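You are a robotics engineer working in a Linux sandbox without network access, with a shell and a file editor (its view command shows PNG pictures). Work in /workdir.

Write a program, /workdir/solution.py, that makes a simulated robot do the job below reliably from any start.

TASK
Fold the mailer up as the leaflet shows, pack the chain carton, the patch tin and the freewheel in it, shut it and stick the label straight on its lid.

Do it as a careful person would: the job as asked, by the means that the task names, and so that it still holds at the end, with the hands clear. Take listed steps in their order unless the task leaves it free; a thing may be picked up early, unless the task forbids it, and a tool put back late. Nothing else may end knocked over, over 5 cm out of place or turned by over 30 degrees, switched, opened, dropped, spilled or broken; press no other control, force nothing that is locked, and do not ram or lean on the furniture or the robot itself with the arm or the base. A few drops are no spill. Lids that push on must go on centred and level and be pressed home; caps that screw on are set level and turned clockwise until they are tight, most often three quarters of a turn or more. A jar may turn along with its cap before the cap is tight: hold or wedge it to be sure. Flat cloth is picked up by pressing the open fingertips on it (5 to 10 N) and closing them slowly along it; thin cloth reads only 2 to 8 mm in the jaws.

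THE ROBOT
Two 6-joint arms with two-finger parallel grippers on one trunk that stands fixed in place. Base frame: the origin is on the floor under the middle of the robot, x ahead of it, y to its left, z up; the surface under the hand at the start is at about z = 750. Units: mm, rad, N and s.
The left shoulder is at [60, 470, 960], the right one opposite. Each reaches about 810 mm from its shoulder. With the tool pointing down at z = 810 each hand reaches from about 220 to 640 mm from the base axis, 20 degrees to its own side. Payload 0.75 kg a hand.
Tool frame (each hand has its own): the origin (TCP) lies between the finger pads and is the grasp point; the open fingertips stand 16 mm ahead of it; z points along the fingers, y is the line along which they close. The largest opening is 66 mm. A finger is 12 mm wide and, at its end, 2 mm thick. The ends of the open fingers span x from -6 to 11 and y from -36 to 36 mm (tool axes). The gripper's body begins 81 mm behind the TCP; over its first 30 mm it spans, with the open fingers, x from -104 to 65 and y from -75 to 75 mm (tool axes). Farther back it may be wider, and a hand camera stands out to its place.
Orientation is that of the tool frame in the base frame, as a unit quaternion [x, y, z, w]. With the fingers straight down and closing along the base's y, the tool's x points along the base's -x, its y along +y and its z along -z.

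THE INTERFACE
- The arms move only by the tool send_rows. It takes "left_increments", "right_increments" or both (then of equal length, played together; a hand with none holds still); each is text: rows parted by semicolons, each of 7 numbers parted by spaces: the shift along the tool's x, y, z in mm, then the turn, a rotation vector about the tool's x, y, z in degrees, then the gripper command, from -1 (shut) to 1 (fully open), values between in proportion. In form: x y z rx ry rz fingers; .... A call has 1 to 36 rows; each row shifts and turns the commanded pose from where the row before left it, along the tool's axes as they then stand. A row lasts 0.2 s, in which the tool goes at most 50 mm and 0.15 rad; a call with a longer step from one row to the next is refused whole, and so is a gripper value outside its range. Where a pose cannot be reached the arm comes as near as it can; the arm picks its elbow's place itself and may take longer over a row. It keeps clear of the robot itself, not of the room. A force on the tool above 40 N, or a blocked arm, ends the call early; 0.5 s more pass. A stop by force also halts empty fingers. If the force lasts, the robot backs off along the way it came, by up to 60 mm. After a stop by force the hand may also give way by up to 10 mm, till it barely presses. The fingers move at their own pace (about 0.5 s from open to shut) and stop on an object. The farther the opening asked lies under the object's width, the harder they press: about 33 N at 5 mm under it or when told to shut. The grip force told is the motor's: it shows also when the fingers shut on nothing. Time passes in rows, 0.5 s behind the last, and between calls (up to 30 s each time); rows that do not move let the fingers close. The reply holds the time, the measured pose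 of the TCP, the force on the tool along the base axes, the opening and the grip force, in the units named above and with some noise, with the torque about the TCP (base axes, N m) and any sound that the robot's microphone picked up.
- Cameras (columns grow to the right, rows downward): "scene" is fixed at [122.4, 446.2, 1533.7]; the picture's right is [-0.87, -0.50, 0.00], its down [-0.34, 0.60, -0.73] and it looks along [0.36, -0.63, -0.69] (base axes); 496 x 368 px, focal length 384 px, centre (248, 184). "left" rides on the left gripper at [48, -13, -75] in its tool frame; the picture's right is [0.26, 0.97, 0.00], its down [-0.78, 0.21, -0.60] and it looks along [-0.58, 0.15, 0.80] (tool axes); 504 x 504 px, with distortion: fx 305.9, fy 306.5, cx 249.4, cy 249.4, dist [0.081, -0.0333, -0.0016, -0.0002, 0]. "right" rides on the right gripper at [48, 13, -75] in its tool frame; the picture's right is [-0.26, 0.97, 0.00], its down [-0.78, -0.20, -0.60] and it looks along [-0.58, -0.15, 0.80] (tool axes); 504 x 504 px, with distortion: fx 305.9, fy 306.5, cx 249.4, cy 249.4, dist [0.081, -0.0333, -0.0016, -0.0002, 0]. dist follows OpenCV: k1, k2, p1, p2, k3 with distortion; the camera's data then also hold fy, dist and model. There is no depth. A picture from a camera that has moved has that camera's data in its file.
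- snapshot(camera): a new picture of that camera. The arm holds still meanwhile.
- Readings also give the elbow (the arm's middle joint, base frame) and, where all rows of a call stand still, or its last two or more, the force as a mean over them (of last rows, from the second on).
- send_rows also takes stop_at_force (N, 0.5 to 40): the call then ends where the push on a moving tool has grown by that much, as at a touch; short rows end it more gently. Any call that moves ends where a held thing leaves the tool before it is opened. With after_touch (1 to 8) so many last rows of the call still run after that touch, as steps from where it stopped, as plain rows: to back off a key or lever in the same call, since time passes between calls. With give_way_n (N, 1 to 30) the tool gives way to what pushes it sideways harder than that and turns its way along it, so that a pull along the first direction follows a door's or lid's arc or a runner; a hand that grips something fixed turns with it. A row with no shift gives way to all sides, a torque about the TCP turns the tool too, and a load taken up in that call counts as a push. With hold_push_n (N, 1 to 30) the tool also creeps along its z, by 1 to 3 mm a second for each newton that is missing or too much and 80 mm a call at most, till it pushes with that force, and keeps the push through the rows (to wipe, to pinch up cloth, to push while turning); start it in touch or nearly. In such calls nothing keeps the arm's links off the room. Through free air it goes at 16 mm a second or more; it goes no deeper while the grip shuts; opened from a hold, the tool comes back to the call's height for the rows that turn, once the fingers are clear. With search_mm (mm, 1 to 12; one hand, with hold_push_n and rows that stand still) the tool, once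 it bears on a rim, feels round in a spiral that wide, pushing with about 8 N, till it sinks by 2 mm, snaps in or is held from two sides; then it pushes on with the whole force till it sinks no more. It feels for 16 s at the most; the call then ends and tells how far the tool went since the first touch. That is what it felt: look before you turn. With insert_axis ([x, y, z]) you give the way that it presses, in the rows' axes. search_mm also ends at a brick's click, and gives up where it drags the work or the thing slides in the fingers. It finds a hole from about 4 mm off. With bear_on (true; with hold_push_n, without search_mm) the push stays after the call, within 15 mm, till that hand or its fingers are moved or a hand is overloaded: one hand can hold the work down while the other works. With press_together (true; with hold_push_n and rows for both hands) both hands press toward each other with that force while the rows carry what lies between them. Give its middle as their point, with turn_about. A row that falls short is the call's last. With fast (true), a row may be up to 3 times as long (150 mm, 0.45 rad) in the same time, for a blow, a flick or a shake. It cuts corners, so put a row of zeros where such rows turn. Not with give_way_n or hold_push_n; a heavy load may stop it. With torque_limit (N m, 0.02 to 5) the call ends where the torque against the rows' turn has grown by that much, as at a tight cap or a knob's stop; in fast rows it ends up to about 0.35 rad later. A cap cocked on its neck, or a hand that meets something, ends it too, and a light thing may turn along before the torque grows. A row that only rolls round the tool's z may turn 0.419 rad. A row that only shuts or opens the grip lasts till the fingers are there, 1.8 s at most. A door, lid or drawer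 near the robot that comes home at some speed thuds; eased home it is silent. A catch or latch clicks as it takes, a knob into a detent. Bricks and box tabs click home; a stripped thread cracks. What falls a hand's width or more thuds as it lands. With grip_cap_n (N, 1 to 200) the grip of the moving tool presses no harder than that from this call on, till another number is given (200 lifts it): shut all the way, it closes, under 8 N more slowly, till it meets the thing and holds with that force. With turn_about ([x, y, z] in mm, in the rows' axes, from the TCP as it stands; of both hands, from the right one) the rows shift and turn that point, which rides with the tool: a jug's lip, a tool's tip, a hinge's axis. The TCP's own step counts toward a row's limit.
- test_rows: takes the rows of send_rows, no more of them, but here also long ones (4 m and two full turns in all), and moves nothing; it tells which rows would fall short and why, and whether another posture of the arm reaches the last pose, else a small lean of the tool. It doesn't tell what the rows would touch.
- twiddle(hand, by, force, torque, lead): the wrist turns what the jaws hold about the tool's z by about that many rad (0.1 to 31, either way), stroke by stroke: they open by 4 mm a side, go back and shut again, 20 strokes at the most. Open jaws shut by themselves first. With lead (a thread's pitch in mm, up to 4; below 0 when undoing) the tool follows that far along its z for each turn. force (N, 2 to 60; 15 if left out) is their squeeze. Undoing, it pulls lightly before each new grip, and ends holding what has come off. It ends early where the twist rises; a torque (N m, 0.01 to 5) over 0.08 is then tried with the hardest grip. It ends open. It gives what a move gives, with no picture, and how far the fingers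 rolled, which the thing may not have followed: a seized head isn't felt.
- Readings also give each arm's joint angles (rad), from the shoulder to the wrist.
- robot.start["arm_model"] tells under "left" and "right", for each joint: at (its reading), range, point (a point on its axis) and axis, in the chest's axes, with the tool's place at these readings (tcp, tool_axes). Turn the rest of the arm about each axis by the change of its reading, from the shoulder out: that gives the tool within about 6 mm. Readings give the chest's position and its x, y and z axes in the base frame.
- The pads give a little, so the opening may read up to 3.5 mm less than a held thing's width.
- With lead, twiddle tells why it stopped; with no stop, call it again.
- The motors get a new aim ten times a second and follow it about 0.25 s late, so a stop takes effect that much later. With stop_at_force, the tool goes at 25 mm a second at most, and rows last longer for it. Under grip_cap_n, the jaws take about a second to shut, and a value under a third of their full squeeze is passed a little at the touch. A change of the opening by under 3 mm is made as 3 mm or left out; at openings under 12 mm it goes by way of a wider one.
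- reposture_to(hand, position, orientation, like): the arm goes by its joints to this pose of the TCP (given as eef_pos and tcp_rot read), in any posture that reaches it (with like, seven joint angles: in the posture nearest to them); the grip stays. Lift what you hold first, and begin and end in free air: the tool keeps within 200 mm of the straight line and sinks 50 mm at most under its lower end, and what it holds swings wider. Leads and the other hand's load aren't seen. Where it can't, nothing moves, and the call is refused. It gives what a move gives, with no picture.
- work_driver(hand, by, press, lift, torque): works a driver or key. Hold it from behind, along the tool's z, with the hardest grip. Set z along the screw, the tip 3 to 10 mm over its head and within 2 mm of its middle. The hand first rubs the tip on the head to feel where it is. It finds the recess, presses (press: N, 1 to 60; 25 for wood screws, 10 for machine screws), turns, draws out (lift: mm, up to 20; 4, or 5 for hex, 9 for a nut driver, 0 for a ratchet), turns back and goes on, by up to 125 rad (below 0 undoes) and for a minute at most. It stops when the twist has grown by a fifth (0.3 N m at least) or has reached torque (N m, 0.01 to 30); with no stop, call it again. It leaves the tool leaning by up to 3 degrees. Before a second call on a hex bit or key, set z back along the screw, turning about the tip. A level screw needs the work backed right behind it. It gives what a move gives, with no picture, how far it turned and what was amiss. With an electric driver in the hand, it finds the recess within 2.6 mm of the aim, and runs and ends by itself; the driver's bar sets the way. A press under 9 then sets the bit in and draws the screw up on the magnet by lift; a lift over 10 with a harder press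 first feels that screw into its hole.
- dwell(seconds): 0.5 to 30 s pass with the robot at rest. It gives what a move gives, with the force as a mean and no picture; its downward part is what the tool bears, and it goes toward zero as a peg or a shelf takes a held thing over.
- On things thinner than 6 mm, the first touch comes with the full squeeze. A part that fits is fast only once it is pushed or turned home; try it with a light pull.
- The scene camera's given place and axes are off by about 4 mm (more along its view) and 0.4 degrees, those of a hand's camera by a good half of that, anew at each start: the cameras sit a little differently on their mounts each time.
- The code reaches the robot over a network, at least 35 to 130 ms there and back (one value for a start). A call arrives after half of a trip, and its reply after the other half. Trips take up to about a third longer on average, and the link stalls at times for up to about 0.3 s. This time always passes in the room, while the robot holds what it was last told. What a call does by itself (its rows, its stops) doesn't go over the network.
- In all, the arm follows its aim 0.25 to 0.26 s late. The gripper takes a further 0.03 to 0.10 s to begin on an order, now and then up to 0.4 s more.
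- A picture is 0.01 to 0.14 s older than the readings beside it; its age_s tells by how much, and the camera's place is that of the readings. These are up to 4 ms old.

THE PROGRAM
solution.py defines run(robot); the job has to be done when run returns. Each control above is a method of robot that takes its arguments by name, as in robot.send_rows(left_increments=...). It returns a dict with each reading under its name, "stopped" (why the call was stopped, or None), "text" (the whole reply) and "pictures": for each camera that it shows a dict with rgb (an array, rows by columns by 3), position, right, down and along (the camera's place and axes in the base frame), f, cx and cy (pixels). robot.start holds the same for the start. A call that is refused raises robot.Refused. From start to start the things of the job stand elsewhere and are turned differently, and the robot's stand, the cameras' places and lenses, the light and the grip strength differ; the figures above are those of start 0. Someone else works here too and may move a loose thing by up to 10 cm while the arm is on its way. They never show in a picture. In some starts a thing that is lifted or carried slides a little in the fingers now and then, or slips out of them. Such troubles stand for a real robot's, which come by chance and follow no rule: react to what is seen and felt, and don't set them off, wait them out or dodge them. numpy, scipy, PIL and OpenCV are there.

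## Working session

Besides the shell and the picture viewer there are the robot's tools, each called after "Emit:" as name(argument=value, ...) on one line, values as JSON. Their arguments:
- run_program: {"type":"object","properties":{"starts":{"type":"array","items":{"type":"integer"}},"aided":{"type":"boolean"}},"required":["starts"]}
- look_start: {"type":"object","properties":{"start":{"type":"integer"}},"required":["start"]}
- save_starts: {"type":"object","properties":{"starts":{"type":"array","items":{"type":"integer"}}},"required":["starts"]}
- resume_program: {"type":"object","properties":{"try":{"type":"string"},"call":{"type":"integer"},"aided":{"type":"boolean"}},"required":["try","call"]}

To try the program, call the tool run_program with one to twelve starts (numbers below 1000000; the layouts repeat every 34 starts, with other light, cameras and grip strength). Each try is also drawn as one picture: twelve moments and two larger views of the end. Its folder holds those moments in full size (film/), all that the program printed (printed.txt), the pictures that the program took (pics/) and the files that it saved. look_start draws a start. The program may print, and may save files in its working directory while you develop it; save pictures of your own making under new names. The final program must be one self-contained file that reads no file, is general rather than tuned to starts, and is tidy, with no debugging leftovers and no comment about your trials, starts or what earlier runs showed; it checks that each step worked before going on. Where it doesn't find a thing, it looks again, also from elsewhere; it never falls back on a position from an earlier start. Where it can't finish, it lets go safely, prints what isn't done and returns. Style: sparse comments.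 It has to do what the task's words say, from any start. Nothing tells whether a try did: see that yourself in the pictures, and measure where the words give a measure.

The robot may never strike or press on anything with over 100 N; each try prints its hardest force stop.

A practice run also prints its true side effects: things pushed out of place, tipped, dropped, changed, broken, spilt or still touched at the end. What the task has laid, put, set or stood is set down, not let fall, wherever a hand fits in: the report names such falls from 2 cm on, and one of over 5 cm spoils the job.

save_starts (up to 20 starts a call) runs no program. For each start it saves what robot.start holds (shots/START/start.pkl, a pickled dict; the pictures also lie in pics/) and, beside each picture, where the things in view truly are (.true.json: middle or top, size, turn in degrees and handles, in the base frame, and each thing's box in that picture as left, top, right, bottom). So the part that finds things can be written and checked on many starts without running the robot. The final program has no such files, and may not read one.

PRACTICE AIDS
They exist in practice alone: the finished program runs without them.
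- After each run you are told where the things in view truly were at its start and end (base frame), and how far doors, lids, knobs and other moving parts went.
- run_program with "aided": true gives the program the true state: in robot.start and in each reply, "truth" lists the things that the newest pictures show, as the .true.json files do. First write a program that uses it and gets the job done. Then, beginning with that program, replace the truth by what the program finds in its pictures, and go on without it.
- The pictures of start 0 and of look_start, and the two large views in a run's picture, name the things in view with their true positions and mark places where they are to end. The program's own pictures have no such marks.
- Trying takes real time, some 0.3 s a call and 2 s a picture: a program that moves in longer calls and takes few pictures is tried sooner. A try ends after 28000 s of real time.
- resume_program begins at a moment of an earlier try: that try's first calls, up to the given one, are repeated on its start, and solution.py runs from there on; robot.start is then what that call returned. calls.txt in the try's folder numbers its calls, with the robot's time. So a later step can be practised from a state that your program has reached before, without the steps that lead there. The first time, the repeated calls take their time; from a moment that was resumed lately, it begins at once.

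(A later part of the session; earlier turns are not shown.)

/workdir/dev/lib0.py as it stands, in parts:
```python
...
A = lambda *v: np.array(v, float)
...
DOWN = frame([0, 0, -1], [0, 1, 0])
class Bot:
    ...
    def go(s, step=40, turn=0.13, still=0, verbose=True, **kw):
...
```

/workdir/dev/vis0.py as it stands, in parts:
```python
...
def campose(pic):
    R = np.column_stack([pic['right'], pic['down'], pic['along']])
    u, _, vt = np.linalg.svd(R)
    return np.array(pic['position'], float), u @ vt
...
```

View /workdir/tmp/m.png

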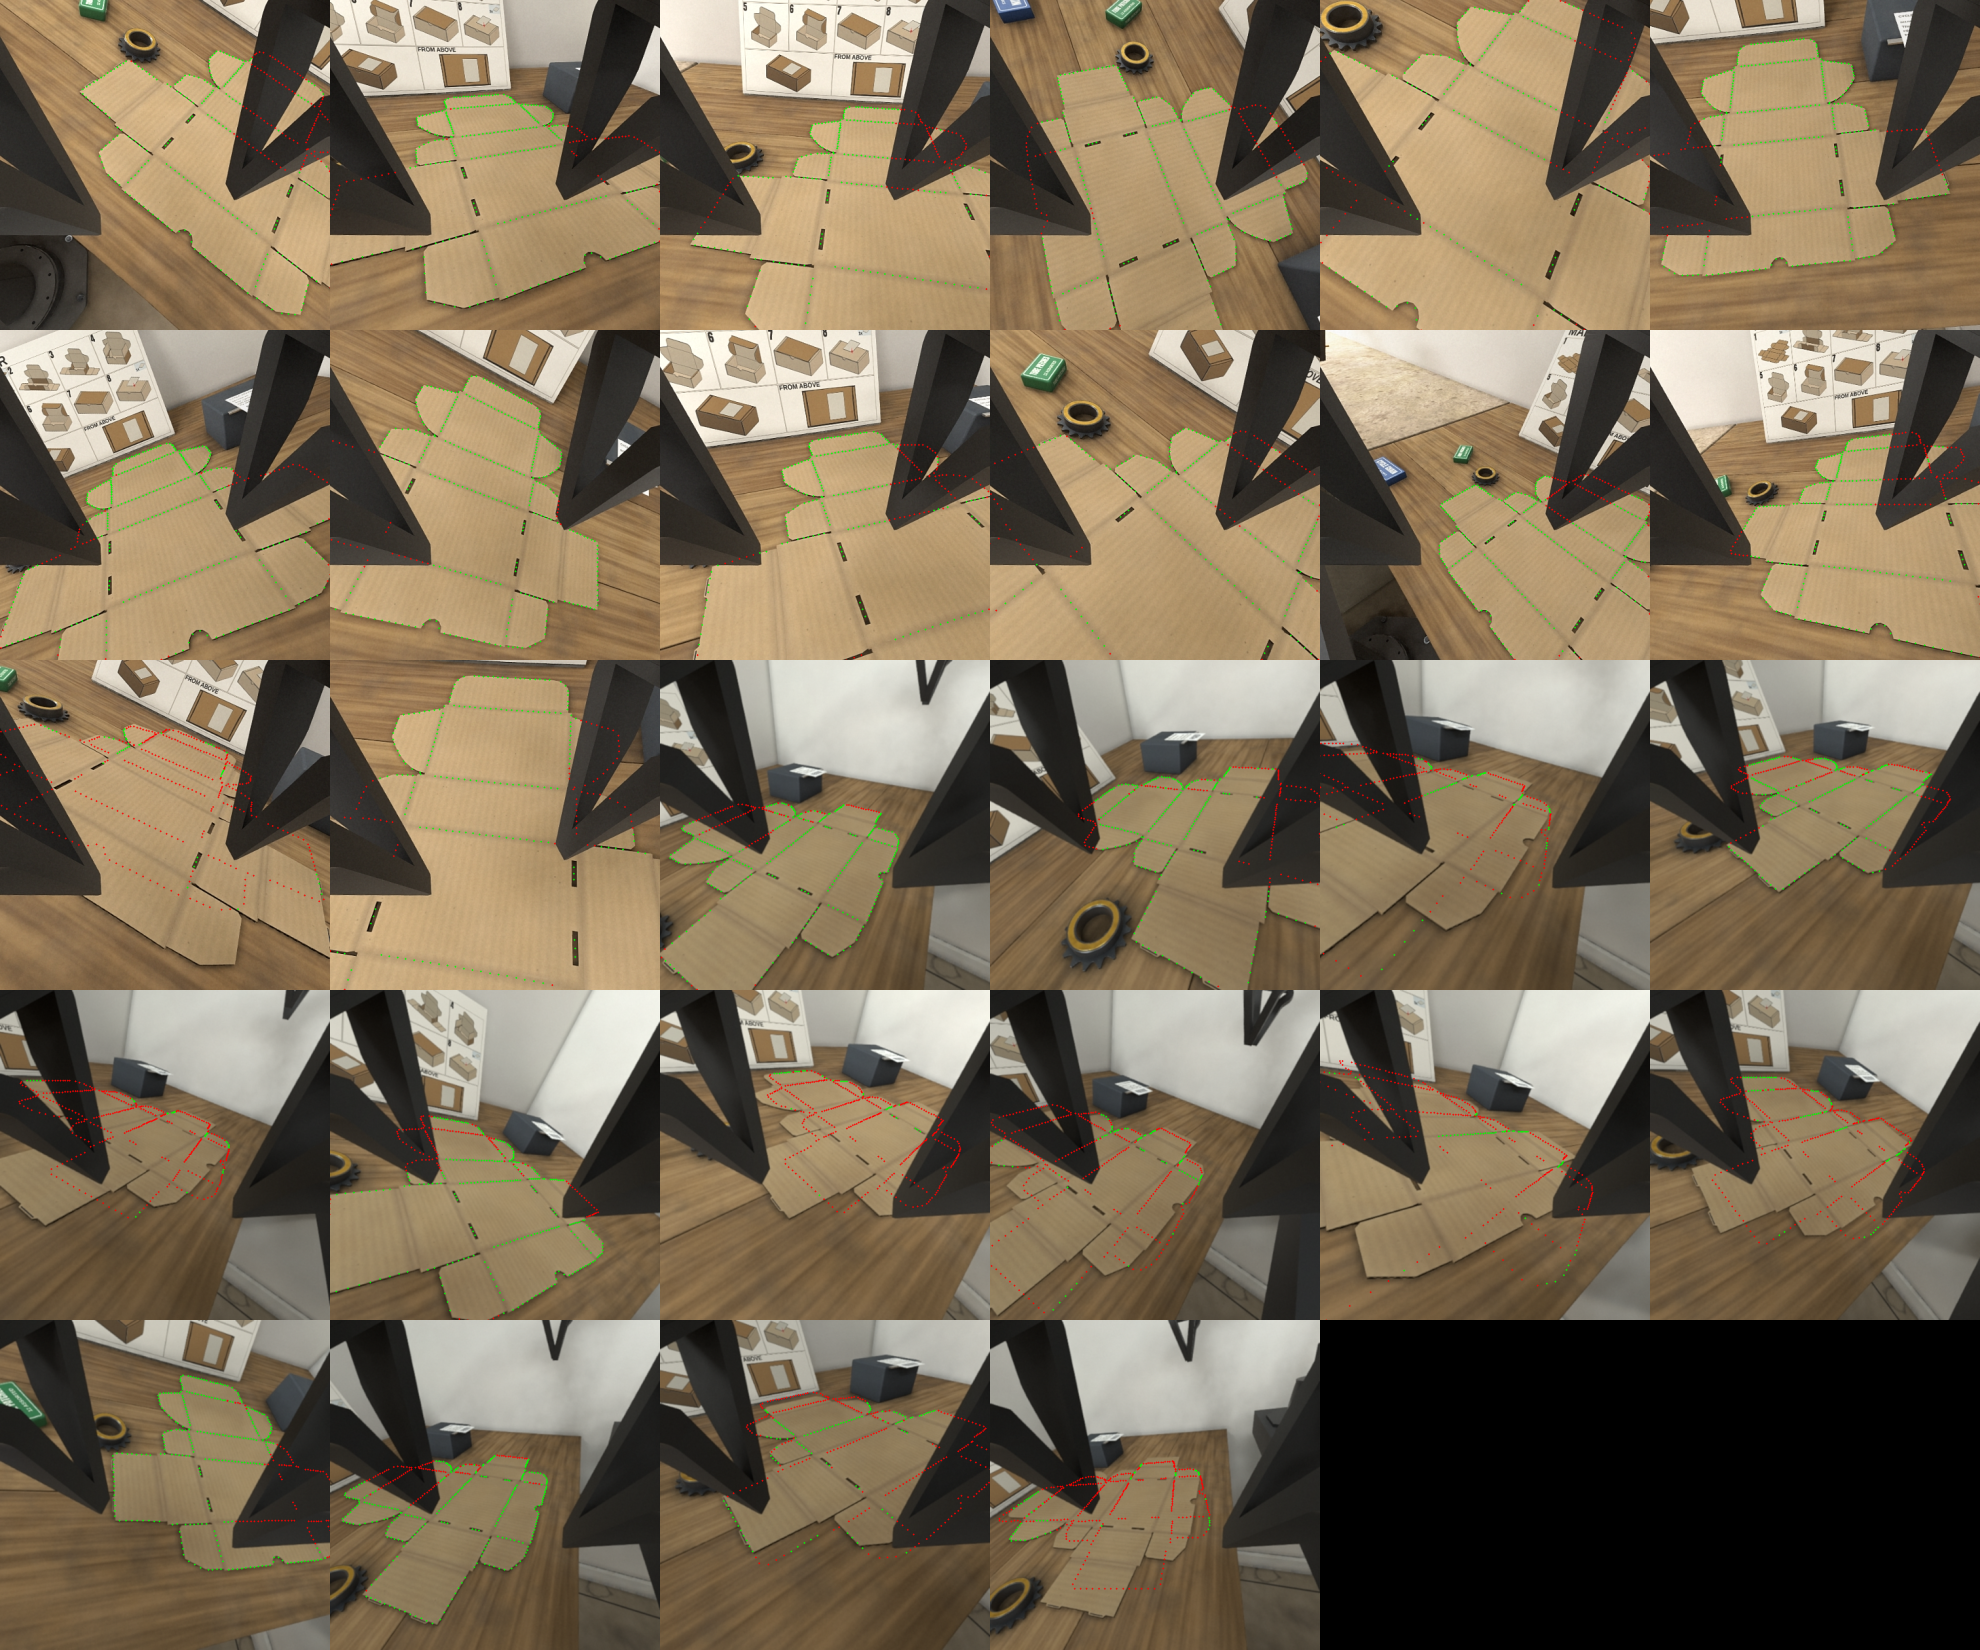

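```bash
cd /workdir; cat > dev/kin0.py <<'EOF'
import numpy as np
from scipy.spatial.transform import Rotation as Rot
J6=[0,1,3,4,5,6]
def fk(model,q):
    R=np.eye(3); t=np.array([0,0,960.]); ax=[];pt=[]
    for j in J6:
        a=R@np.array(model['axis'][j]); a/=np.linalg.norm(a); p=R@np.array(model['point'][j])+t
        ax.append(a);pt.append(p)
        Q=Rot.from_rotvec(a*(q[j]-model['at'][j])).as_matrix()
        R=Q@R; t=Q@(t-p)+p
    return R@np.array(model['tcp'])+t, R@np.array(model['tool_axes']).T, np.array(ax), np.array(pt)
EOF
cat > tmp/b.py <<'EOF'
import sys,pickle,time; sys.path.insert(0,'dev')
from vis1 import *
from kin0 import *
np.set_printoptions(suppress=True, precision=2, linewidth=200)
L=pickle.load(open('runs/006_start0/log.pkl','rb')); M=L[0][2]['arm_model']
D=pickle.load(open('tmp/D.pkl','rb'))
for hh in ('right','left'):
  for h,rd,pic,pose,q in D:
    if h!=hh or q['inl']<130: continue
    p0=campose(pic); R=Rot.from_quat(rd[h+'_tcp_rot']).as_matrix(); p=np.array(rd[h+'_eef_pos'])
    pf,Rf,ax,pt=fk(M[h],rd[h+'_joint angles'])
    dR=pose[1]@p0[1].T; e=pose[0]+dR@(p-p0[0])-p; w=Rot.from_matrix(dR).as_rotvec()
    # gravity torque about the wrist joints from a unit mass on the tool
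    c=p-100*R[:,2]
    tg=[np.dot(np.cross(c-pt[j],[0,0,-1]),ax[j]) for j in range(6)]
    print(h,'fk',pf-p,'cam',R.T@(p0[0]-p),'wrist dq',np.degrees(np.linalg.solve(ax[3:].T,w)),'tg',np.round(tg[1:]),'e',e,'etool',R.T@e, 'F',rd[h+'_wrist_torque'])
EOF
python3 tmp/b.py
```

```text
right fk [ 0.06 -0.04 -0.02] cam [ 48.51  12.59 -75.02] wrist dq [ 1.84  0.1  -4.97] tg [372. 238.  15. -26.   0.] e [-1.05  2.04 -0.17] etool [-0.69  2.15 -0.47] F [0.05, 0.02, -0.02]
right fk [ 0.14 -0.05  0.12] cam [ 48.12  12.38 -74.77] wrist dq [ 2.02  0.02 -5.11] tg [406. 251.  23.  -5.   0.] e [-0.05 -1.61  1.81] etool [-0.6  -1.79 -1.52] F [-0.19, 0.19, -0.02]
right fk [ 0.1  -0.05 -0.15] cam [ 48.08  12.21 -75.16] wrist dq [ 1.84  0.08 -5.05] tg [402. 275.  13.  11.   0.] e [0.59 0.05 1.9 ] etool [-0.92 -0.25 -1.75] F [-0.22, 0.14, -0.04]
right fk [-0.11  0.25 -0.1 ] cam [ 48.79  12.62 -74.84] wrist dq [ 1.74  0.03 -4.91] tg [417. 273.  29. -16.  -0.] e [-1.54  2.58 -1.14] etool [-2.43  2.09  0.16] F [0.21, -0.19, 0.06]
right fk [-0.22  0.28  0.12] cam [ 48.41  12.51 -74.83] wrist dq [ 1.83 -0.05 -4.99] tg [434. 234.   8. -30.  -0.] e [ 0.79  2.07 -0.02] etool [-1.84  1.07 -0.62] F [-0.18, 0.22, 0.07]
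right fk [-0.05 -0.34 -0.43] cam [ 48.47  12.35 -75.08] wrist dq [ 2.03 -0.14 -5.21] tg [342. 257. -11. -17.   0.] e [2.72 0.7  1.4 ] etool [-2.46  0.49 -1.88] F [-0.1, 0.22, 0.1]
right fk [ 0.18 -0.16 -0.12] cam [ 47.96  12.19 -75.32] wrist dq [ 1.94 -0.05 -5.13] tg [289. 283.   0.  35.  -0.] e [ 1.88 -2.22  2.56] etool [-2.71 -1.5  -2.33] F [-0.15, 0.23, -0.01]
right fk [ 0.03  0.17 -0.38] cam [ 48.62  12.48 -74.91] wrist dq [ 1.99 -0.24 -4.96] tg [438. 252.  21. -38.  -0.] e [ 0.37  0.19 -1.01] etool [-0.68  0.34  0.77] F [0.23, -0.16, 0.02]
right fk [ 0.07  0.11 -0.07] cam [ 48.07  12.04 -75.07] wrist dq [ 1.82 -0.12 -5.01] tg [470. 285.  15.   8.  -0.] e [ 0.74 -0.88  0.98] etool [-0.97 -0.86 -0.79] F [-0.17, 0.22, -0.03]
right fk [ 0.03 -0.44 -0.09] cam [ 48.89  12.68 -74.57] wrist dq [ 1.77  0.01 -4.97] tg [448. 263.  19.  -7.  -0.] e [-0.16  1.29  0.97] etool [-0.83  0.69 -1.21] F [0.11, -0.05, -0.05]
right fk [-0.13  0.47 -0.13] cam [ 48.25  12.56 -75.31] wrist dq [ 1.86  0.1  -5.08] tg [288. 308.   1.  16.   0.] e [-0.48  1.51  3.33] etool [-1.56  0.99 -3.19] F [0.1, -0.23, 0.05]
right fk [ 0.43 -0.1   0.43] cam [ 48.48  12.52 -75.28] wrist dq [ 1.78 -0.03 -5.02] tg [314. 290.  -6.  28.  -0.] e [1.54 0.37 2.75] etool [-2.2   0.15 -2.29] F [-0.24, 0.19, 0.1]
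right fk [-0.24  0.34  0.45] cam [ 48.23  12.57 -75.09] wrist dq [ 1.92 -0.13 -5.07] tg [461. 247.  -6. -25.  -0.] e [2.48 0.94 0.98] etool [-2.31  0.16 -1.63] F [0.02, -0.28, -0.04]
left fk [-0.37 -0.19 -0.17] cam [ 48.44 -12.76 -74.47] wrist dq [-4.34  0.69  0.31] tg [558. 335.  -7.  41.   0.] e [-0.61 -1.92 -1.98] etool [-0.67 -1.14  2.49] F [-0.16, -0.16, 0.0]
left fk [-0.3  -0.17 -0.45] cam [ 48.34 -12.92 -74.37] wrist dq [-4.67  0.68  0.47] tg [589. 330.  -0.  32.   0.] e [-0.15 -1.94  0.19] etool [-1.84 -0.59  0.3 ] F [-0.17, -0.09, 0.03]
left fk [ 0.03 -0.12 -0.05] cam [ 48.49 -12.76 -74.31] wrist dq [-4.47  0.76  0.27] tg [517. 304.  -0.  32.   0.] e [-1.03 -2.59 -0.07] etool [-1.6  -2.19  0.64] F [0.17, 0.14, 0.01]
left fk [ 0.1  -0.26 -0.67] cam [ 48.53 -12.6  -74.64] wrist dq [-3.93  1.1  -0.01] tg [561. 340. -17.  51.   0.] e [-5.33 -3.27 -3.93] etool [ 4.17 -4.25  4.36] F [-0.19, -0.07, 0.06]
left fk [ 0.3  -0.23  0.32] cam [ 48.27 -12.26 -73.99] wrist dq [-4.88  1.16  0.69] tg [550. 314. -36.  15.  -0.] e [-1.43  0.3  -5.6 ] etool [1.29 2.08 5.24] F [-0.08, -0.19, 0.06]
left fk [ 0.27 -0.28  0.09] cam [ 48.69 -13.35 -74.64] wrist dq [-4.34  0.78  0.25] tg [509. 326.  -8.  39.  -0.] e [-0.14 -2.08 -2.17] etool [-1.01 -0.57  2.78] F [0.17, 0.21, 0.0]
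```

```bash
cd /workdir; cat >> dev/kin0.py <<'EOF'
def ik(model,p,R,q):
    q=np.array(q,float)
    for i in range(30):
        p0,R0,ax,pt=fk(model,q)
        e=np.r_[p-p0,200*Rot.from_matrix(R@R0.T).as_rotvec()]
        if np.abs(e).max()<1e-3: break
        J=np.vstack([np.cross(ax,p0-pt).T,200*ax.T])
        d=np.linalg.solve(J.T@J+np.eye(6),J.T@e); q[J6]+=d*min(1,.4/np.abs(d).max())
    return q
def replay(L):
    cmd={h:(np.array(L[0][2][h+'_eef_pos']),Rot.from_quat(L[0][2][h+'_tcp_rot']).as_matrix()) for h in('left','right')}
    out=[]
    for n,k,r in L[1:]:
        if n!='send_rows': continue
        for h in cmd:
            if h+'_increments' in k:
                path=[cmd[h]]
                for row in k[h+'_increments'].split(';'):
                    x=np.array(row.split(),float); p,R=cmd[h]
                    cmd[h]=(p+R@x[:3],R@Rot.from_rotvec(np.radians(x[3:6])).as_matrix()); path.append(cmd[h])
                out.append((h,path,r))
    return out
EOF
cat > tmp/b.py <<'EOF'
import sys,pickle,time; sys.path.insert(0,'dev')
from kin0 import *
np.set_printoptions(suppress=True, precision=1, linewidth=200)
L=pickle.load(open('runs/006_start0/log.pkl','rb')); M=L[0][2]['arm_model']
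for hh in ('right','left'):
  X=[];Y=[]
  for i,(h,path,r) in enumerate(x for x in replay(L) if x[0]==hh):
    p=np.array(r[h+'_eef_pos']);R=Rot.from_quat(r[h+'_tcp_rot']).as_matrix()
    q=ik(M[h],p,R,r[h+'_joint angles']); qc=ik(M[h],*path[-1],q); qp=ik(M[h],*path[max(0,len(path)-3)],q)
    _,_,ax,pt=fk(M[h],q)
    tau=np.cross(ax,p-pt)@np.array(r[h+'_force'])/1000+ax@np.array(r[h+'_wrist_torque'])
    X.append((q-qc)[J6]);Y.append(tau)
    if i>99 or i%8==0: print(h,i,'dq',1000*(q-qc)[J6],'v',np.sign((qc-qp)[J6]).astype(int),'tau',np.round(tau*10,1))
  X=np.array(X);Y=np.array(Y)
  for j in range(6):
    c=np.polyfit(X[:100,j],Y[:100,j],1); print(j,np.round(c,3).tolist(),np.std(Y[:100,j]-np.polyval(c,X[:100,j])))
EOF
python3 tmp/b.py
```

```text
right 0 dq [-3.5  2.9 -9.9 -2.5 14.  -0.1] v [ 1  1 -1 -1 -1  1] tau [-0.4  5.6 30.   0.5 20.1  0.2]
right 8 dq [ 5.2 -6.9  7.4 -3.1 -3.6  8.8] v [-1  1 -1 -1  1 -1] tau [ 2.1  3.9 31.3  1.3 17.5  0.3]
right 16 dq [ -2.1  28.3 -13.1  -4.2   8.6   0.3] v [ 1 -1  1  1 -1  1] tau [ -2.3   1.4 -28.   -0.8 -17.3   0.1]
right 24 dq [ -3.5  32.7 -14.3  -3.8   8.3   0.6] v [ 1 -1  1  1 -1  1] tau [ -1.9  -5.2 -30.3  -0.4 -16.3   0.3]
right 32 dq [ 2.4 -1.8  4.3 -3.7  0.1  4.4] v [-1  1 -1 -1  1 -1] tau [-0.1 10.5 32.9  0.9 15.9  0.4]
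right 40 dq [-0.4 -4.   1.2 -5.   1.1  2.3] v [ 1  1 -1  1  1  1] tau [-2.4  6.  33.9 -0.8 18.3  0. ]
right 48 dq [  4.3  23.9 -11.7  -3.8   8.8   6.4] v [-1 -1  1 -1 -1 -1] tau [  3.4  -5.2 -32.2   1.8 -17.7   0.3]
right 56 dq [  4.2  32.1 -14.4  -3.5   7.6   6.2] v [-1 -1  1 -1 -1 -1] tau [  2.5  -1.1 -32.9   1.  -19.4  -0.1]
right 64 dq [-3.3  3.4  9.6 -3.1 -0.5 -1.6] v [ 1  1 -1  1  1  1] tau [-4.7 12.9 26.4 -2.  11.7 -0.3]
right 72 dq [-1.  28.9  6.2 -3.2 -4.1  0.7] v [-1 -1 -1 -1  1  1] tau [-1.4 20.9  9.8 -0.3 -3.9  0.1]
right 80 dq [-0.9  0.2 -4.3 -3.7  6.7 -0.8] v [ 1  1  1  1 -1 -1] tau [  0.8 -11.  -22.3  -0.1  -8.6  -0.2]
right 88 dq [-1.3 -7.1 -9.5 -2.6  7.9 -1.8] v [ 1  1  1  1 -1 -1] tau [  0.5 -15.1 -13.8  -0.1  -1.5  -0.4]
right 96 dq [-0.7 23.9  3.4 -4.5 -0.7 -0.2] v [-1 -1 -1 -1  1  1] tau [-1.6 17.  13.  -1.  -0.3 -0.4]
right 100 dq [ 0.8 25.5  9.7 -4.4 -2.9  2.1] v [-1 -1 -1 -1  1  1] tau [-2.1 19.5 15.8 -1.   0.1 -0.1]
right 101 dq [-4.2 29.1 -9.7 -6.5 -0.7  2.9] v [ 1 -1  1 -1  1 -1] tau [  0.8   0.7 -25.9  -1.6 -18.1   0.1]
right 102 dq [ -2.7 -11.2  13.5  -9.6  -1.6   1.7] v [ 1  1 -1 -1 -1  1] tau [-6.   2.9 23.5  1.2 16.3 -0.5]
right 103 dq [  3.4  26.2  -2.4 -11.4   1.6   7.5] v [-1 -1 -1  1 -1 -1] tau [  5.1   2.  -26.2  -0.2 -16.1  -0.1]
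right 104 dq [  3.5 -14.4  18.6  -2.8 -11.4   4.6] v [-1  1 -1 -1  1 -1] tau [-6.2  9.4 32.8  3.6 16.4  0.1]
right 105 dq [ 3.  -7.4 -3.2 -4.6  9.9 -2.3] v [-1  1  1  1 -1  1] tau [ 2.2 -2.5 10.9  0.4 11.4 -0.8]
right 106 dq [  4.9  21.7 -10.7  -2.6   5.1  -6.3] v [-1 -1  1  1 -1  1] tau [ -1.3  -0.  -28.    0.4 -16.3  -0.7]
right 107 dq [-0.  20.2 -7.7 -7.9 -2.2  4.2] v [ 1 -1  1 -1 -1  1] tau [ -5.9  -0.1 -27.5  -1.9 -13.6   0.2]
right 108 dq [ -1.4 -11.4  10.7   3.1  -5.7   4.1] v [ 1  1 -1 -1  1 -1] tau [-5.8  9.  35.6  2.8 19.1  0.1]
right 109 dq [ -1.1  16.1 -17.5  -5.4  10.7  -3.4] v [ 1  1  1 -1 -1  1] tau [  1.   -7.  -20.1  -0.8  -9.8  -0.1]
right 110 dq [  5.2  16.8 -16.5  -1.1   4.6   7.5] v [-1 -1  1 -1  1 -1] tau [  0.3  -7.  -25.1  -1.6 -15.5   0.7]
right 111 dq [  9.7   9.8  -6.5 -10.3  -1.1   7.2] v [-1 -1  1  1  1 -1] tau [  2.6  -3.6 -29.    0.5 -19.1  -0.6]
right 112 dq [ -7.4 -10.1  -6.3  -4.8   2.7 -13.2] v [ 1  1  1  1 -1  1] tau [ -1.5 -14.3 -17.8  -1.2  -2.7  -0.9]
right 113 dq [-14.1 -14.7  -9.6  -1.    2.7 -16.8] v [ 1  1  1 -1 -1  1] tau [ -1.7  -9.3 -10.8  -1.7  -0.6   0.7]
right 114 dq [ 7.  -4.  -4.4 -5.7  6.   2.7] v [-1  1 -1  1  1 -1] tau [ 4.9 12.5 39.9 -0.1 22.3  0.4]
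right 115 dq [ -3.   25.9 -19.1   2.6  -5.7 -15.8] v [-1 -1  1 -1  1  1] tau [  2.9  -3.1 -27.9   2.5 -18.6  -0.3]
0 [44.971, -0.057] 0.20496603785371667
1 [11.585, 0.225] 1.0715956172352448
2 [257.541, 0.885] 1.2609448320801566
3 [-8.115, -0.022] 0.11236386807356472
4 [-159.726, 0.448] 0.9518029151208938
5 [5.761, -0.004] 0.021580459725422337
left 0 dq [  2.1  -2.2 -34.3   7.3  16.1   2.1] v [-1  1  1  1 -1 -1] tau [  4.9 -18.8 -17.4   1.5  -3.9   0. ]
left 8 dq [  1.6 -16.2  14.1   6.8  -8.2   1.7] v [-1  1 -1 -1  1 -1] tau [ 3.4 14.  40.9  0.7 25.   0.1]
left 16 dq [-4.4 20.8 -8.4  8.5  2.6 -3. ] v [ 1 -1  1  1 -1  1] tau [ -2.5  -7.6 -35.5  -0.4 -23.3   0.2]
left 24 dq [-5.3 26.9 -6.9  8.2  2.1 -4. ] v [ 1 -1  1  1 -1  1] tau [  0.   -3.6 -39.7   0.9 -27.5  -0. ]
left 32 dq [  2.3 -10.8  16.3   7.3  -7.5   2.1] v [-1  1 -1 -1  1 -1] tau [ 1.6 14.5 33.7  0.9 18.1  0.2]
left 40 dq [ 1.7 28.3 -7.1  7.2  1.1  1.3] v [-1 -1  1 -1 -1 -1] tau [  1.6  -3.  -36.9   1.3 -25.5   0.2]
left 48 dq [ -1.7 -14.8  14.7   5.3  -8.8  -1.3] v [ 1  1 -1  1  1  1] tau [-0.6 10.7 36.1 -0.3 22.  -0.3]
left 56 dq [ -6.4 -11.3   8.5   5.1  -6.2  -5.8] v [ 1  1 -1  1  1  1] tau [-6.1 10.7 36.9 -2.3 23.6  0.1]
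left 64 dq [ 3.3 27.1 -2.7  4.8 -2.1  3.8] v [-1 -1  1 -1 -1 -1] tau [  0.5  -4.1 -40.    0.7 -28.6  -0. ]
left 72 dq [-0.2 27.2  9.5  6.8 -4.6 -0.1] v [ 1 -1 -1 -1  1  1] tau [-2.3 26.3 17.6 -0.3  0.4  0.3]
left 80 dq [ 0.4  9.6 -9.8  4.8  4.1  1. ] v [-1  1  1  1 -1 -1] tau [ -0.2  -5.9 -20.8   0.3 -12.4   0.3]
left 88 dq [ 0.1 -8.6 -6.7  5.1  3.5  0.4] v [-1  1  1  1 -1 -1] tau [ -0.9 -15.  -21.5  -0.1  -8.7   0. ]
left 96 dq [-0.5  9.  11.2  5.4 -7.9 -0.2] v [ 1 -1 -1 -1  1  1] tau [ 0.8 26.3 29.9  0.4  9.9 -0. ]
left 100 dq [  1.5  12.8   0.5   8.7 -12.4  -0.4] v [-1 -1  1 -1  1 -1] tau [  0.9  -4.  -33.1   0.3 -22.2   0.2]
left 101 dq [  0.8  -8.3  -2.8 -12.9   9.8  13.6] v [ 1  1 -1  1 -1 -1] tau [ 3.2 16.4 43.3 -1.2 27.4 -0.4]
left 102 dq [ 0.2 -5.8 -1.1  8.8 -0.3  1. ] v [-1  1 -1 -1  1 -1] tau [ 3.6 21.5 46.6  1.3 34.3  0.4]
left 103 dq [ -2.3 -31.6  26.7  -6.2 -15.1  -4.6] v [ 1  1 -1  1 -1  1] tau [ -5.5 -28.2 -24.    0.   -9.2  -0.9]
left 104 dq [-2.4 15.  13.3  6.9 -3.5 -9.4] v [-1 -1  1 -1 -1  1] tau [  3.    1.6 -33.9   1.3 -22.7   0.2]
left 105 dq [ 0.4 15.4 -6.7 -1.6 11.4  3.9] v [-1  1  1  1 -1 -1] tau [ -0.5  -3.9 -29.8   2.9 -15.8  -0.3]
left 106 dq [ -5.8 -18.1  16.8   8.7  -5.   -8.7] v [ 1  1 -1 -1  1  1] tau [ 7.8  7.9 35.  -0.5 21.   0.3]
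left 107 dq [ -0.6  31.   -2.3   9.2 -11.1  -2.2] v [-1 -1  1 -1  1 -1] tau [ -4.6  -2.6 -37.    2.1 -27.1   0.3]
left 108 dq [ -6.5 -19.9  22.5   3.8 -11.1  -1.6] v [ 1  1 -1 -1  1 -1] tau [ 5.5 24.1 47.4 -1.4 32.8  0.6]
left 109 dq [ -5.8 -14.9   8.4   1.7   7.2  -1.8] v [ 1  1 -1 -1 -1  1] tau [-3.5 15.2 41.6 -2.  33.5  0.3]
left 110 dq [ -1.1  34.8 -15.2  -3.6   1.8   3.2] v [-1 -1  1  1  1 -1] tau [ -5.7  -6.4 -41.    2.5 -33.   -0.3]
left 111 dq [  2.6 -13.7  13.8  -4.1  -7.6  -5.4] v [-1  1 -1  1  1  1] tau [16.3 15.2 42.9 -3.1 30.9 -0.3]
left 112 dq [-2.3 28.3 -8.5 -1.5  4.4 10.9] v [ 1 -1  1 -1 -1 -1] tau [ -3.2  -2.6 -37.    1.5 -23.6   0.6]
left 113 dq [ -3.8 -19.4  22.3  -1.5  -8.4  -5. ] v [ 1  1 -1 -1  1  1] tau [-0.  19.5 45.   1.  30.9  0.1]
left 114 dq [ 1.  18.9  5.3 -6.6 -1.4  6.9] v [-1 -1  1  1 -1 -1] tau [  1.6   1.5 -31.3   1.1 -19.8   0.8]
left 115 dq [  0.   13.9   5.5   5.  -13.   -7. ] v [-1 -1  1  1  1  1] tau [  2.8   3.7 -25.1   0.7 -20.8  -0.5]
0 [64.824, 0.067] 0.26421771719198517
1 [3.753, 0.294] 1.34514468188449
2 [236.007, -0.643] 1.5822756211591804
3 [-7.237, 0.07] 0.1327971535372749
4 [-218.075, -0.909] 1.309730236245928
5 [4.624, 0.015] 0.02347995477703948
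```

```bash
cd /workdir; sed -i 's/tau=np.cross(ax,p-pt)/tau=np.cross(ax,pt[4]-pt)/; s/if i>99 or i%8==0/if i>105 or i%16==0/' tmp/b.py; python3 tmp/b.py
```

```text
right 0 dq [-3.5  2.9 -9.9 -2.5 14.  -0.1] v [ 1  1 -1 -1 -1  1] tau [ -0.4 -11.5  13.    0.6   3.    0.2]
right 16 dq [ -2.1  28.3 -13.1  -4.2   8.6   0.3] v [ 1 -1  1  1 -1  1] tau [-2.4 21.5 -7.9  0.1  2.8  0.1]
right 32 dq [ 2.4 -1.8  4.3 -3.7  0.1  4.4] v [-1  1 -1 -1  1 -1] tau [-0.  -7.9 14.5  0.7 -2.6  0.4]
right 48 dq [  4.3  23.9 -11.7  -3.8   8.8   6.4] v [-1 -1  1 -1 -1 -1] tau [  3.4  15.  -12.1   0.4   2.4   0.3]
right 64 dq [-3.3  3.4  9.6 -3.1 -0.5 -1.6] v [ 1  1 -1  1  1  1] tau [-4.7  0.2 13.7  0.  -1.  -0.3]
right 80 dq [-0.9  0.2 -4.3 -3.7  6.7 -0.8] v [ 1  1  1  1 -1 -1] tau [  0.7   0.1 -11.1  -0.2   2.6  -0.2]
right 96 dq [-0.7 23.9  3.4 -4.5 -0.7 -0.2] v [-1 -1 -1 -1  1  1] tau [-1.6 14.4 10.3 -0.3 -3.  -0.4]
right 106 dq [  4.9  21.7 -10.7  -2.6   5.1  -6.3] v [-1 -1  1  1 -1  1] tau [ 0.9 18.6 -9.4 -0.4  2.5 -0.7]
right 107 dq [-0.  20.2 -7.7 -7.9 -2.2  4.2] v [ 1 -1  1 -1 -1  1] tau [ -4.7  16.3 -11.1   0.2   2.7   0.2]
right 108 dq [ -1.4 -11.4  10.7   3.1  -5.7   4.1] v [ 1  1 -1 -1  1 -1] tau [ -0.4 -12.2  14.4   0.6  -2.7   0.1]
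right 109 dq [ -1.1  16.1 -17.5  -5.4  10.7  -3.4] v [ 1  1  1 -1 -1  1] tau [-1.   5.4 -7.7  0.6  2.7 -0.1]
right 110 dq [  5.2  16.8 -16.5  -1.1   4.6   7.5] v [-1 -1  1 -1  1 -1] tau [ -2.9   7.4 -10.7   0.7  -1.    0.7]
right 111 dq [  9.7   9.8  -6.5 -10.3  -1.1   7.2] v [-1 -1  1  1  1 -1] tau [  2.3  13.1 -12.3  -0.8  -2.4  -0.6]
right 112 dq [ -7.4 -10.1  -6.3  -4.8   2.7 -13.2] v [ 1  1  1  1 -1  1] tau [ -0.9  -8.6 -12.1  -1.    3.1  -0.9]
right 113 dq [-14.1 -14.7  -9.6  -1.    2.7 -16.8] v [ 1  1  1 -1 -1  1] tau [-2.5 -6.6 -8.1  0.9  1.1  0.7]
right 114 dq [ 7.  -4.  -4.4 -5.7  6.   2.7] v [-1  1 -1  1  1 -1] tau [  3.3 -12.4  15.1  -0.7  -2.7   0.4]
right 115 dq [ -3.   25.9 -19.1   2.6  -5.7 -15.8] v [-1 -1  1 -1  1  1] tau [  2.9  13.  -11.8   0.7  -2.5  -0.3]
0 [45.219, -0.057] 0.20645993605064705
1 [82.707, -0.524] 0.3266546726461615
2 [116.611, 0.536] 0.5567859761578542
3 [6.31, 0.048] 0.028895447688113245
4 [44.672, -0.139] 0.1078146236142578
5 [5.769, -0.004] 0.02155041681155238
left 0 dq [  2.1  -2.2 -34.3   7.3  16.1   2.1] v [-1  1  1  1 -1 -1] tau [  4.9 -12.9 -11.6  -0.5   2.    0. ]
left 16 dq [-4.4 20.8 -8.4  8.5  2.6 -3. ] v [ 1 -1  1  1 -1  1] tau [ -2.3  17.5 -10.3   0.4   1.9   0.2]
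left 32 dq [  2.3 -10.8  16.3   7.3  -7.5   2.1] v [-1  1 -1 -1  1 -1] tau [ 1.4 -5.8 13.3  0.4 -2.2  0.2]
left 48 dq [ -1.7 -14.8  14.7   5.3  -8.8  -1.3] v [ 1  1 -1  1  1  1] tau [ -0.7 -13.3  12.1   0.2  -2.   -0.3]
left 64 dq [ 3.3 27.1 -2.7  4.8 -2.1  3.8] v [-1 -1  1 -1 -1 -1] tau [ 0.7 26.  -9.9  0.4  1.5 -0. ]
left 80 dq [ 0.4  9.6 -9.8  4.8  4.1  1. ] v [-1  1  1  1 -1 -1] tau [-0.1  8.6 -6.4  0.2  2.   0.3]
left 96 dq [-0.5  9.  11.2  5.4 -7.9 -0.2] v [ 1 -1 -1 -1  1  1] tau [ 0.8 14.3 17.9  0.1 -2.1 -0. ]
left 106 dq [ -5.8 -18.1  16.8   8.7  -5.   -8.7] v [ 1  1 -1 -1  1  1] tau [  2.4 -14.5  12.6   0.5  -2.    0.3]
left 107 dq [ -0.6  31.   -2.3   9.2 -11.1  -2.2] v [-1 -1  1 -1  1 -1] tau [  0.4  22.2 -12.2   0.6  -1.8   0.3]
left 108 dq [ -6.5 -19.9  22.5   3.8 -11.1  -1.6] v [ 1  1 -1 -1  1 -1] tau [ -0.8 -10.   13.3   0.4  -1.8   0.7]
left 109 dq [ -5.8 -14.9   8.4   1.7   7.2  -1.8] v [ 1  1 -1 -1 -1  1] tau [ -6.6 -16.4   9.9   0.5   1.9   0.3]
left 110 dq [ -1.1  34.8 -15.2  -3.6   1.8   3.2] v [-1 -1  1  1  1 -1] tau [  3.2  23.7 -10.9  -0.4  -1.8  -0.3]
left 111 dq [  2.6 -13.7  13.8  -4.1  -7.6  -5.4] v [-1  1 -1  1  1  1] tau [  3.8 -15.3  12.5  -0.9  -1.9  -0.3]
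left 112 dq [-2.3 28.3 -8.5 -1.5  4.4 10.9] v [ 1 -1  1 -1 -1 -1] tau [ -0.6  23.5 -10.9   1.    2.5   0.6]
left 113 dq [ -3.8 -19.4  22.3  -1.5  -8.4  -5. ] v [ 1  1 -1 -1  1  1] tau [  0.9 -13.2  12.3   0.4  -1.8   0.1]
left 114 dq [ 1.  18.9  5.3 -6.6 -1.4  6.9] v [-1 -1  1  1 -1 -1] tau [ 1.1 23.3 -9.5  0.5  2.   0.8]
left 115 dq [  0.   13.9   5.5   5.  -13.   -7. ] v [-1 -1  1  1  1  1] tau [ 2.9 22.6 -6.2 -0.6 -1.9 -0.5]
0 [64.61, 0.069] 0.26417395384362946
1 [91.907, 0.021] 0.32744629819864196
2 [96.358, -0.06] 0.5420947498222938
3 [-2.008, 0.032] 0.037359692493020256
4 [33.144, 0.099] 0.10508149141507973
5 [4.656, 0.015] 0.023456878050782864
```

```bash
cd /workdir; sed -i 's/if i>105 or i%16==0: print(.*$/if h=="left" and (i<30 or 64<i<80 or 95<i<101): print(i,"qc",1000*(qc-M[h]["at"])[[0,1,3,5]],"q",1000*(q-M[h]["at"])[[0,1,3,5]],"dq",1000*(q-qc)[[0,1,3,5]],"tau",tau[[0,1,2,4]]*10)/' tmp/b.py; python3 tmp/b.py | grep qc
```

```text
0 qc [-226.1   34.5  473.9 -521.9] q [-224.    32.3  439.6 -505.8] dq [  2.1  -2.2 -34.3  16.1] tau [  4.9 -12.9 -11.6   2. ]
1 qc [-229.1   39.   466.2 -518.7] q [-227.2   33.6  441.8 -509.3] dq [  2.   -5.3 -24.4   9.4] tau [  1.5 -14.2 -10.7   2.1]
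2 qc [-232.2   43.5  458.4 -515.5] q [-230.9   33.5  443.3 -509.4] dq [  1.3  -9.9 -15.2   6.1] tau [ -1.9 -12.7 -11.1   2. ]
3 qc [-235.3   48.1  450.6 -512.2] q [-233.1   35.8  443.9 -510.8] dq [  2.2 -12.3  -6.7   1.4] tau [  0.1 -15.1  -5.9   2.1]
4 qc [-238.3   52.7  442.7 -508.9] q [-237.8   40.   442.9 -509.6] dq [  0.5 -12.7   0.2  -0.7] tau [-3.5 -9.7  4.9  0.7]
5 qc [-241.3   57.3  434.7 -505.5] q [-240.7   43.2  442.7 -509.7] dq [  0.6 -14.1   8.   -4.2] tau [  2.5 -12.4   8.3   0.4]
6 qc [-244.3   62.   426.6 -502.1] q [-244.9   47.8  438.3 -508.6] dq [ -0.5 -14.2  11.7  -6.4] tau [  0.  -13.1  15.6  -1.8]
7 qc [-247.3   66.7  418.4 -498.7] q [-247.4   52.7  429.6 -506. ] dq [ -0.1 -14.1  11.1  -7.3] tau [  3.1 -16.2  10.6  -2.4]
8 qc [-250.3   71.5  410.2 -495.2] q [-248.7   55.3  424.3 -503.4] dq [  1.6 -16.2  14.1  -8.2] tau [  3.2 -13.2  13.8  -2.1]
9 qc [-247.3   66.7  418.4 -498.7] q [-249.4   54.9  424.6 -504.8] dq [ -2.1 -11.8   6.2  -6.1] tau [ 3.5 -9.   8.4 -0.8]
10 qc [-244.3   62.   426.6 -502.1] q [-249.2   55.6  424.9 -505.8] dq [-4.9 -6.4 -1.7 -3.6] tau [ 0.9  0.7 -8.8  1.9]
11 qc [-241.3   57.3  434.7 -505.5] q [-249.2   56.6  431.8 -508. ] dq [-7.9 -0.7 -2.9 -2.5] tau [ -0.    0.6 -10.7   1.6]
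12 qc [-238.3   52.7  442.7 -508.9] q [-244.    55.9  440.7 -511.9] dq [-5.7  3.2 -2.  -3. ] tau [-2.3  3.4 -8.9  1.3]
13 qc [-235.3   48.1  450.6 -512.2] q [-242.8   56.2  442.5 -511.3] dq [-7.5  8.1 -8.1  0.9] tau [  1.    6.  -10.4   1.8]
14 qc [-232.2   43.5  458.4 -515.5] q [-237.8   56.3  452.4 -515.7] dq [-5.6 12.8 -6.  -0.2] tau [ -7.1  13.1 -10.1   2.4]
15 qc [-229.1   39.   466.2 -518.7] q [-234.    56.   463.1 -520.5] dq [-4.8 17.1 -3.1 -1.8] tau [-3.5 19.9 -8.   2.3]
16 qc [-226.1   34.5  473.9 -521.9] q [-230.5   55.3  465.5 -519.3] dq [-4.4 20.8 -8.4  2.6] tau [ -2.3  17.5 -10.3   1.9]
17 qc [-223.    30.   481.5 -525. ] q [-227.5   56.6  478.1 -526.1] dq [-4.5 26.6 -3.4 -1.1] tau [-3.7 25.4 -8.   1.9]
18 qc [-219.8   25.6  489.  -528.2] q [-224.1   52.5  484.7 -528.7] dq [-4.3 27.  -4.3 -0.6] tau [ 0.3 24.8 -9.8  1.8]
19 qc [-216.7   21.2  496.5 -531.2] q [-222.9   51.   488.1 -530.6] dq [-6.2 29.8 -8.4  0.7] tau [-7.3 24.5 -9.2  2.1]
20 qc [-213.6   16.8  503.9 -534.3] q [-218.5   46.7  495.9 -534.1] dq [-4.9 29.9 -8.   0.2] tau [-2.7 22.6 -9.8  2.1]
21 qc [-210.4   12.5  511.2 -537.3] q [-215.3   40.6  502.5 -537.4] dq [-4.9 28.1 -8.7 -0.1] tau [ -2.   21.7 -10.3   1. ]
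22 qc [-207.2    8.2  518.5 -540.3] q [-214.3   34.5  513.4 -539.4] dq [-7.1 26.3 -5.1  0.9] tau [-3.8 24.9 -9.2  2. ]
23 qc [-204.     3.9  525.7 -543.2] q [-209.3   31.9  518.6 -542. ] dq [-5.3 27.9 -7.1  1.2] tau [ -3.4  23.1 -10.4   2.2]
24 qc [-200.8   -0.3  532.8 -546.1] q [-206.1   26.6  525.9 -544. ] dq [-5.3 26.9 -6.9  2.1] tau [  0.3  25.9 -10.1   2.1]
25 qc [-204.     3.9  525.7 -543.2] q [-205.9   25.8  526.9 -544.2] dq [-1.9 21.8  1.2 -1.1] tau [ 1.  24.6  3.6  0.6]
26 qc [-207.2    8.2  518.5 -540.3] q [-206.9   24.6  527.9 -545.3] dq [ 0.3 16.4  9.4 -5. ] tau [-2.8  8.6 -0.1 -0.3]
27 qc [-210.4   12.5  511.2 -537.3] q [-209.3   25.3  525.6 -543.7] dq [ 1.1 12.8 14.4 -6.4] tau [ 8.1  9.1 11.1 -2. ]
28 qc [-213.6   16.8  503.9 -534.3] q [-212.9   26.4  515.1 -537.2] dq [ 0.7  9.6 11.2 -2.9] tau [ 4.3  4.9 13.7 -2.2]
29 qc [-216.7   21.2  496.5 -531.2] q [-216.    24.3  508.4 -538.3] dq [ 0.7  3.1 11.9 -7.1] tau [ 1.7  0.8 14.1 -2.5]
65 qc [-226.1   32.3  470.5 -516.4] q [-224.5   58.5  473.  -524.2] dq [ 1.5 26.2  2.5 -7.8] tau [-0.2 25.4 -3.6 -2.1]
66 qc [-226.1   30.3  467.1 -510.9] q [-225.    55.4  474.9 -518.7] dq [ 1.  25.1  7.8 -7.8] tau [ 1.7 25.9  5.  -1.8]
67 qc [-226.1   28.2  463.6 -505.4] q [-225.5   54.   473.9 -510.7] dq [ 0.6 25.8 10.3 -5.3] tau [ 1.3 26.4 12.  -2. ]
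68 qc [-226.1   26.2  460.1 -499.9] q [-226.3   51.9  474.4 -507.8] dq [-0.2 25.7 14.3 -7.9] tau [-1.1 22.5 14.  -2.1]
69 qc [-226.1   24.2  456.5 -494.3] q [-225.6   51.2  469.3 -503.3] dq [ 0.5 27.  12.8 -9. ] tau [ 1.8 25.7 16.3 -2.1]
70 qc [-226.1   22.3  452.9 -488.7] q [-226.    51.3  460.3 -494.4] dq [ 0.  29.   7.5 -5.7] tau [ 2.5 24.3 16.  -2.4]
71 qc [-226.1   20.4  449.2 -483.1] q [-226.2   48.9  457.5 -487.9] dq [-0.1 28.5  8.3 -4.8] tau [ 0.7 30.3 18.5 -1.9]
72 qc [-226.1   18.5  445.4 -477.5] q [-226.3   45.7  455.  -482.1] dq [-0.2 27.2  9.5 -4.6] tau [-2.3 24.2 15.5 -1.7]
73 qc [-226.1   20.4  449.2 -483.1] q [-225.1   46.   453.2 -480.4] dq [ 0.9 25.6  4.   2.7] tau [ 1.6 28.7  9.9  1.4]
74 qc [-226.1   22.3  452.9 -488.7] q [-225.8   45.5  453.5 -487.4] dq [ 0.2 23.2  0.7  1.3] tau [-2.7 22.2  2.2  2.5]
75 qc [-226.1   24.2  456.5 -494.3] q [-225.8   44.8  454.  -494.3] dq [ 0.2 20.5 -2.5  0. ] tau [-1.1 22.2 -6.5  2.2]
76 qc [-226.1   26.2  460.1 -499.9] q [-226.    44.2  458.  -503.4] dq [ 0.  18.  -2.1 -3.5] tau [ 2.9 18.9 -9.3  1.9]
77 qc [-226.1   28.2  463.6 -505.4] q [-226.2   44.4  457.6 -503.2] dq [-0.1 16.2 -6.   2.2] tau [ 0.3 17.4 -5.6  2.2]
78 qc [-226.1   30.3  467.1 -510.9] q [-225.8   44.3  458.1 -509.2] dq [ 0.3 14.  -9.   1.7] tau [ 3.4 14.1 -9.5  2.2]
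79 qc [-226.1   32.3  470.5 -516.4] q [-225.9   45.2  461.9 -513.9] dq [ 0.2 12.8 -8.6  2.5] tau [ 2.7 12.7 -7.9  2. ]
96 qc [-226.1   34.5  473.9 -521.9] q [-226.5   43.5  485.1 -529.8] dq [-0.5  9.  11.2 -7.9] tau [ 0.8 14.3 17.9 -2.1]
97 qc [-226.1   34.5  473.9 -521.9] q [-225.8   43.   484.9 -530.4] dq [ 0.3  8.5 11.  -8.5] tau [-1.8  7.3 14.2 -2. ]
98 qc [-226.1   34.5  473.9 -521.9] q [-225.4   43.8  482.1 -528.4] dq [ 0.6  9.3  8.3 -6.5] tau [-2.3 12.  15.8 -1.6]
99 qc [-226.1   34.5  473.9 -521.9] q [-226.    42.9  482.6 -529.5] dq [ 0.1  8.4  8.7 -7.6] tau [-2.2 11.  14.2 -1.9]
100 qc [-400.1 -510.9  922.6 -425.2] q [-398.6 -498.1  923.1 -437.6] dq [  1.5  12.8   0.5 -12.4] tau [  1.1  16.  -13.1  -2.3]
```

```bash
cd /workdir; cat > dev/logc.py <<'EOF'
import pickle
class Log:
    def __init__(s, robot): s.r=robot; s.start=robot.start; s.log=[('start',{},robot.start)]; s.Refused=robot.Refused
    def __getattr__(s, n):
        def f(**k):
            r=getattr(s.r,n)(**k); s.log.append((n,k,r)); return r
        return f
    def save(s): pickle.dump(s.log,open('log.pkl','wb'))
EOF
cat > dev/e4.py <<'EOF'
def run(robot):
    robot=Log(robot)
    b = Bot(robot)
    def still(n):
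        for i in range(n): b.go(left=[(None,None)], right=[(None,None)],verbose=False)
    still(2)
    for step in (40,10,3):
        for d in ([0,0,0],[0,0,100],[0,0,0],[80,0,0],[0,0,0]):
            b.go(left=[(A(380,130,860)+d, DOWN)], right=[(A(380,-200,860)+d, DOWN)],verbose=False,step=step)
            still(2)
    print(robot.test_rows(left_increments='0 0 10 0 0 0 1;-500 0 0 0 0 0 1'))
    robot.save()
EOF
cat dev/lib0.py dev/logc.py dev/e4.py > solution.py
cat > tmp/b.py <<'EOF'
import sys,pickle,time; sys.path.insert(0,'dev')
from kin0 import *
np.set_printoptions(suppress=True, precision=1, linewidth=200)
L=pickle.load(open(sys.argv[1]+'/log.pkl','rb')); M=L[0][2]['arm_model']
for hh in ('left',):
  for i,(h,path,r) in enumerate(x for x in replay(L) if x[0]==hh):
    p=np.array(r[h+'_eef_pos']);R=Rot.from_quat(r[h+'_tcp_rot']).as_matrix()
    q=ik(M[h],p,R,r[h+'_joint angles']); qc=ik(M[h],*path[-1],q); qp=ik(M[h],*path[max(0,len(path)-3)],q)
    _,_,ax,pt=fk(M[h],q)
    tau=np.cross(ax,pt[4]-pt)@np.array(r[h+'_force'])/1000+ax@np.array(r[h+'_wrist_torque'])
    print(i,r['clock'],len(path)-1,'d',path[-1][0]-path[0][0],'e',p-path[-1][0],'dq',1000*(q-qc)[[0,1,3,5]],'v',np.sign(np.round(qc-qp,5)[[0,1,3,5]]).astype(int),'tau',tau[[0,1,2,4]]*10)
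EOF
```

```text
(no output)
```

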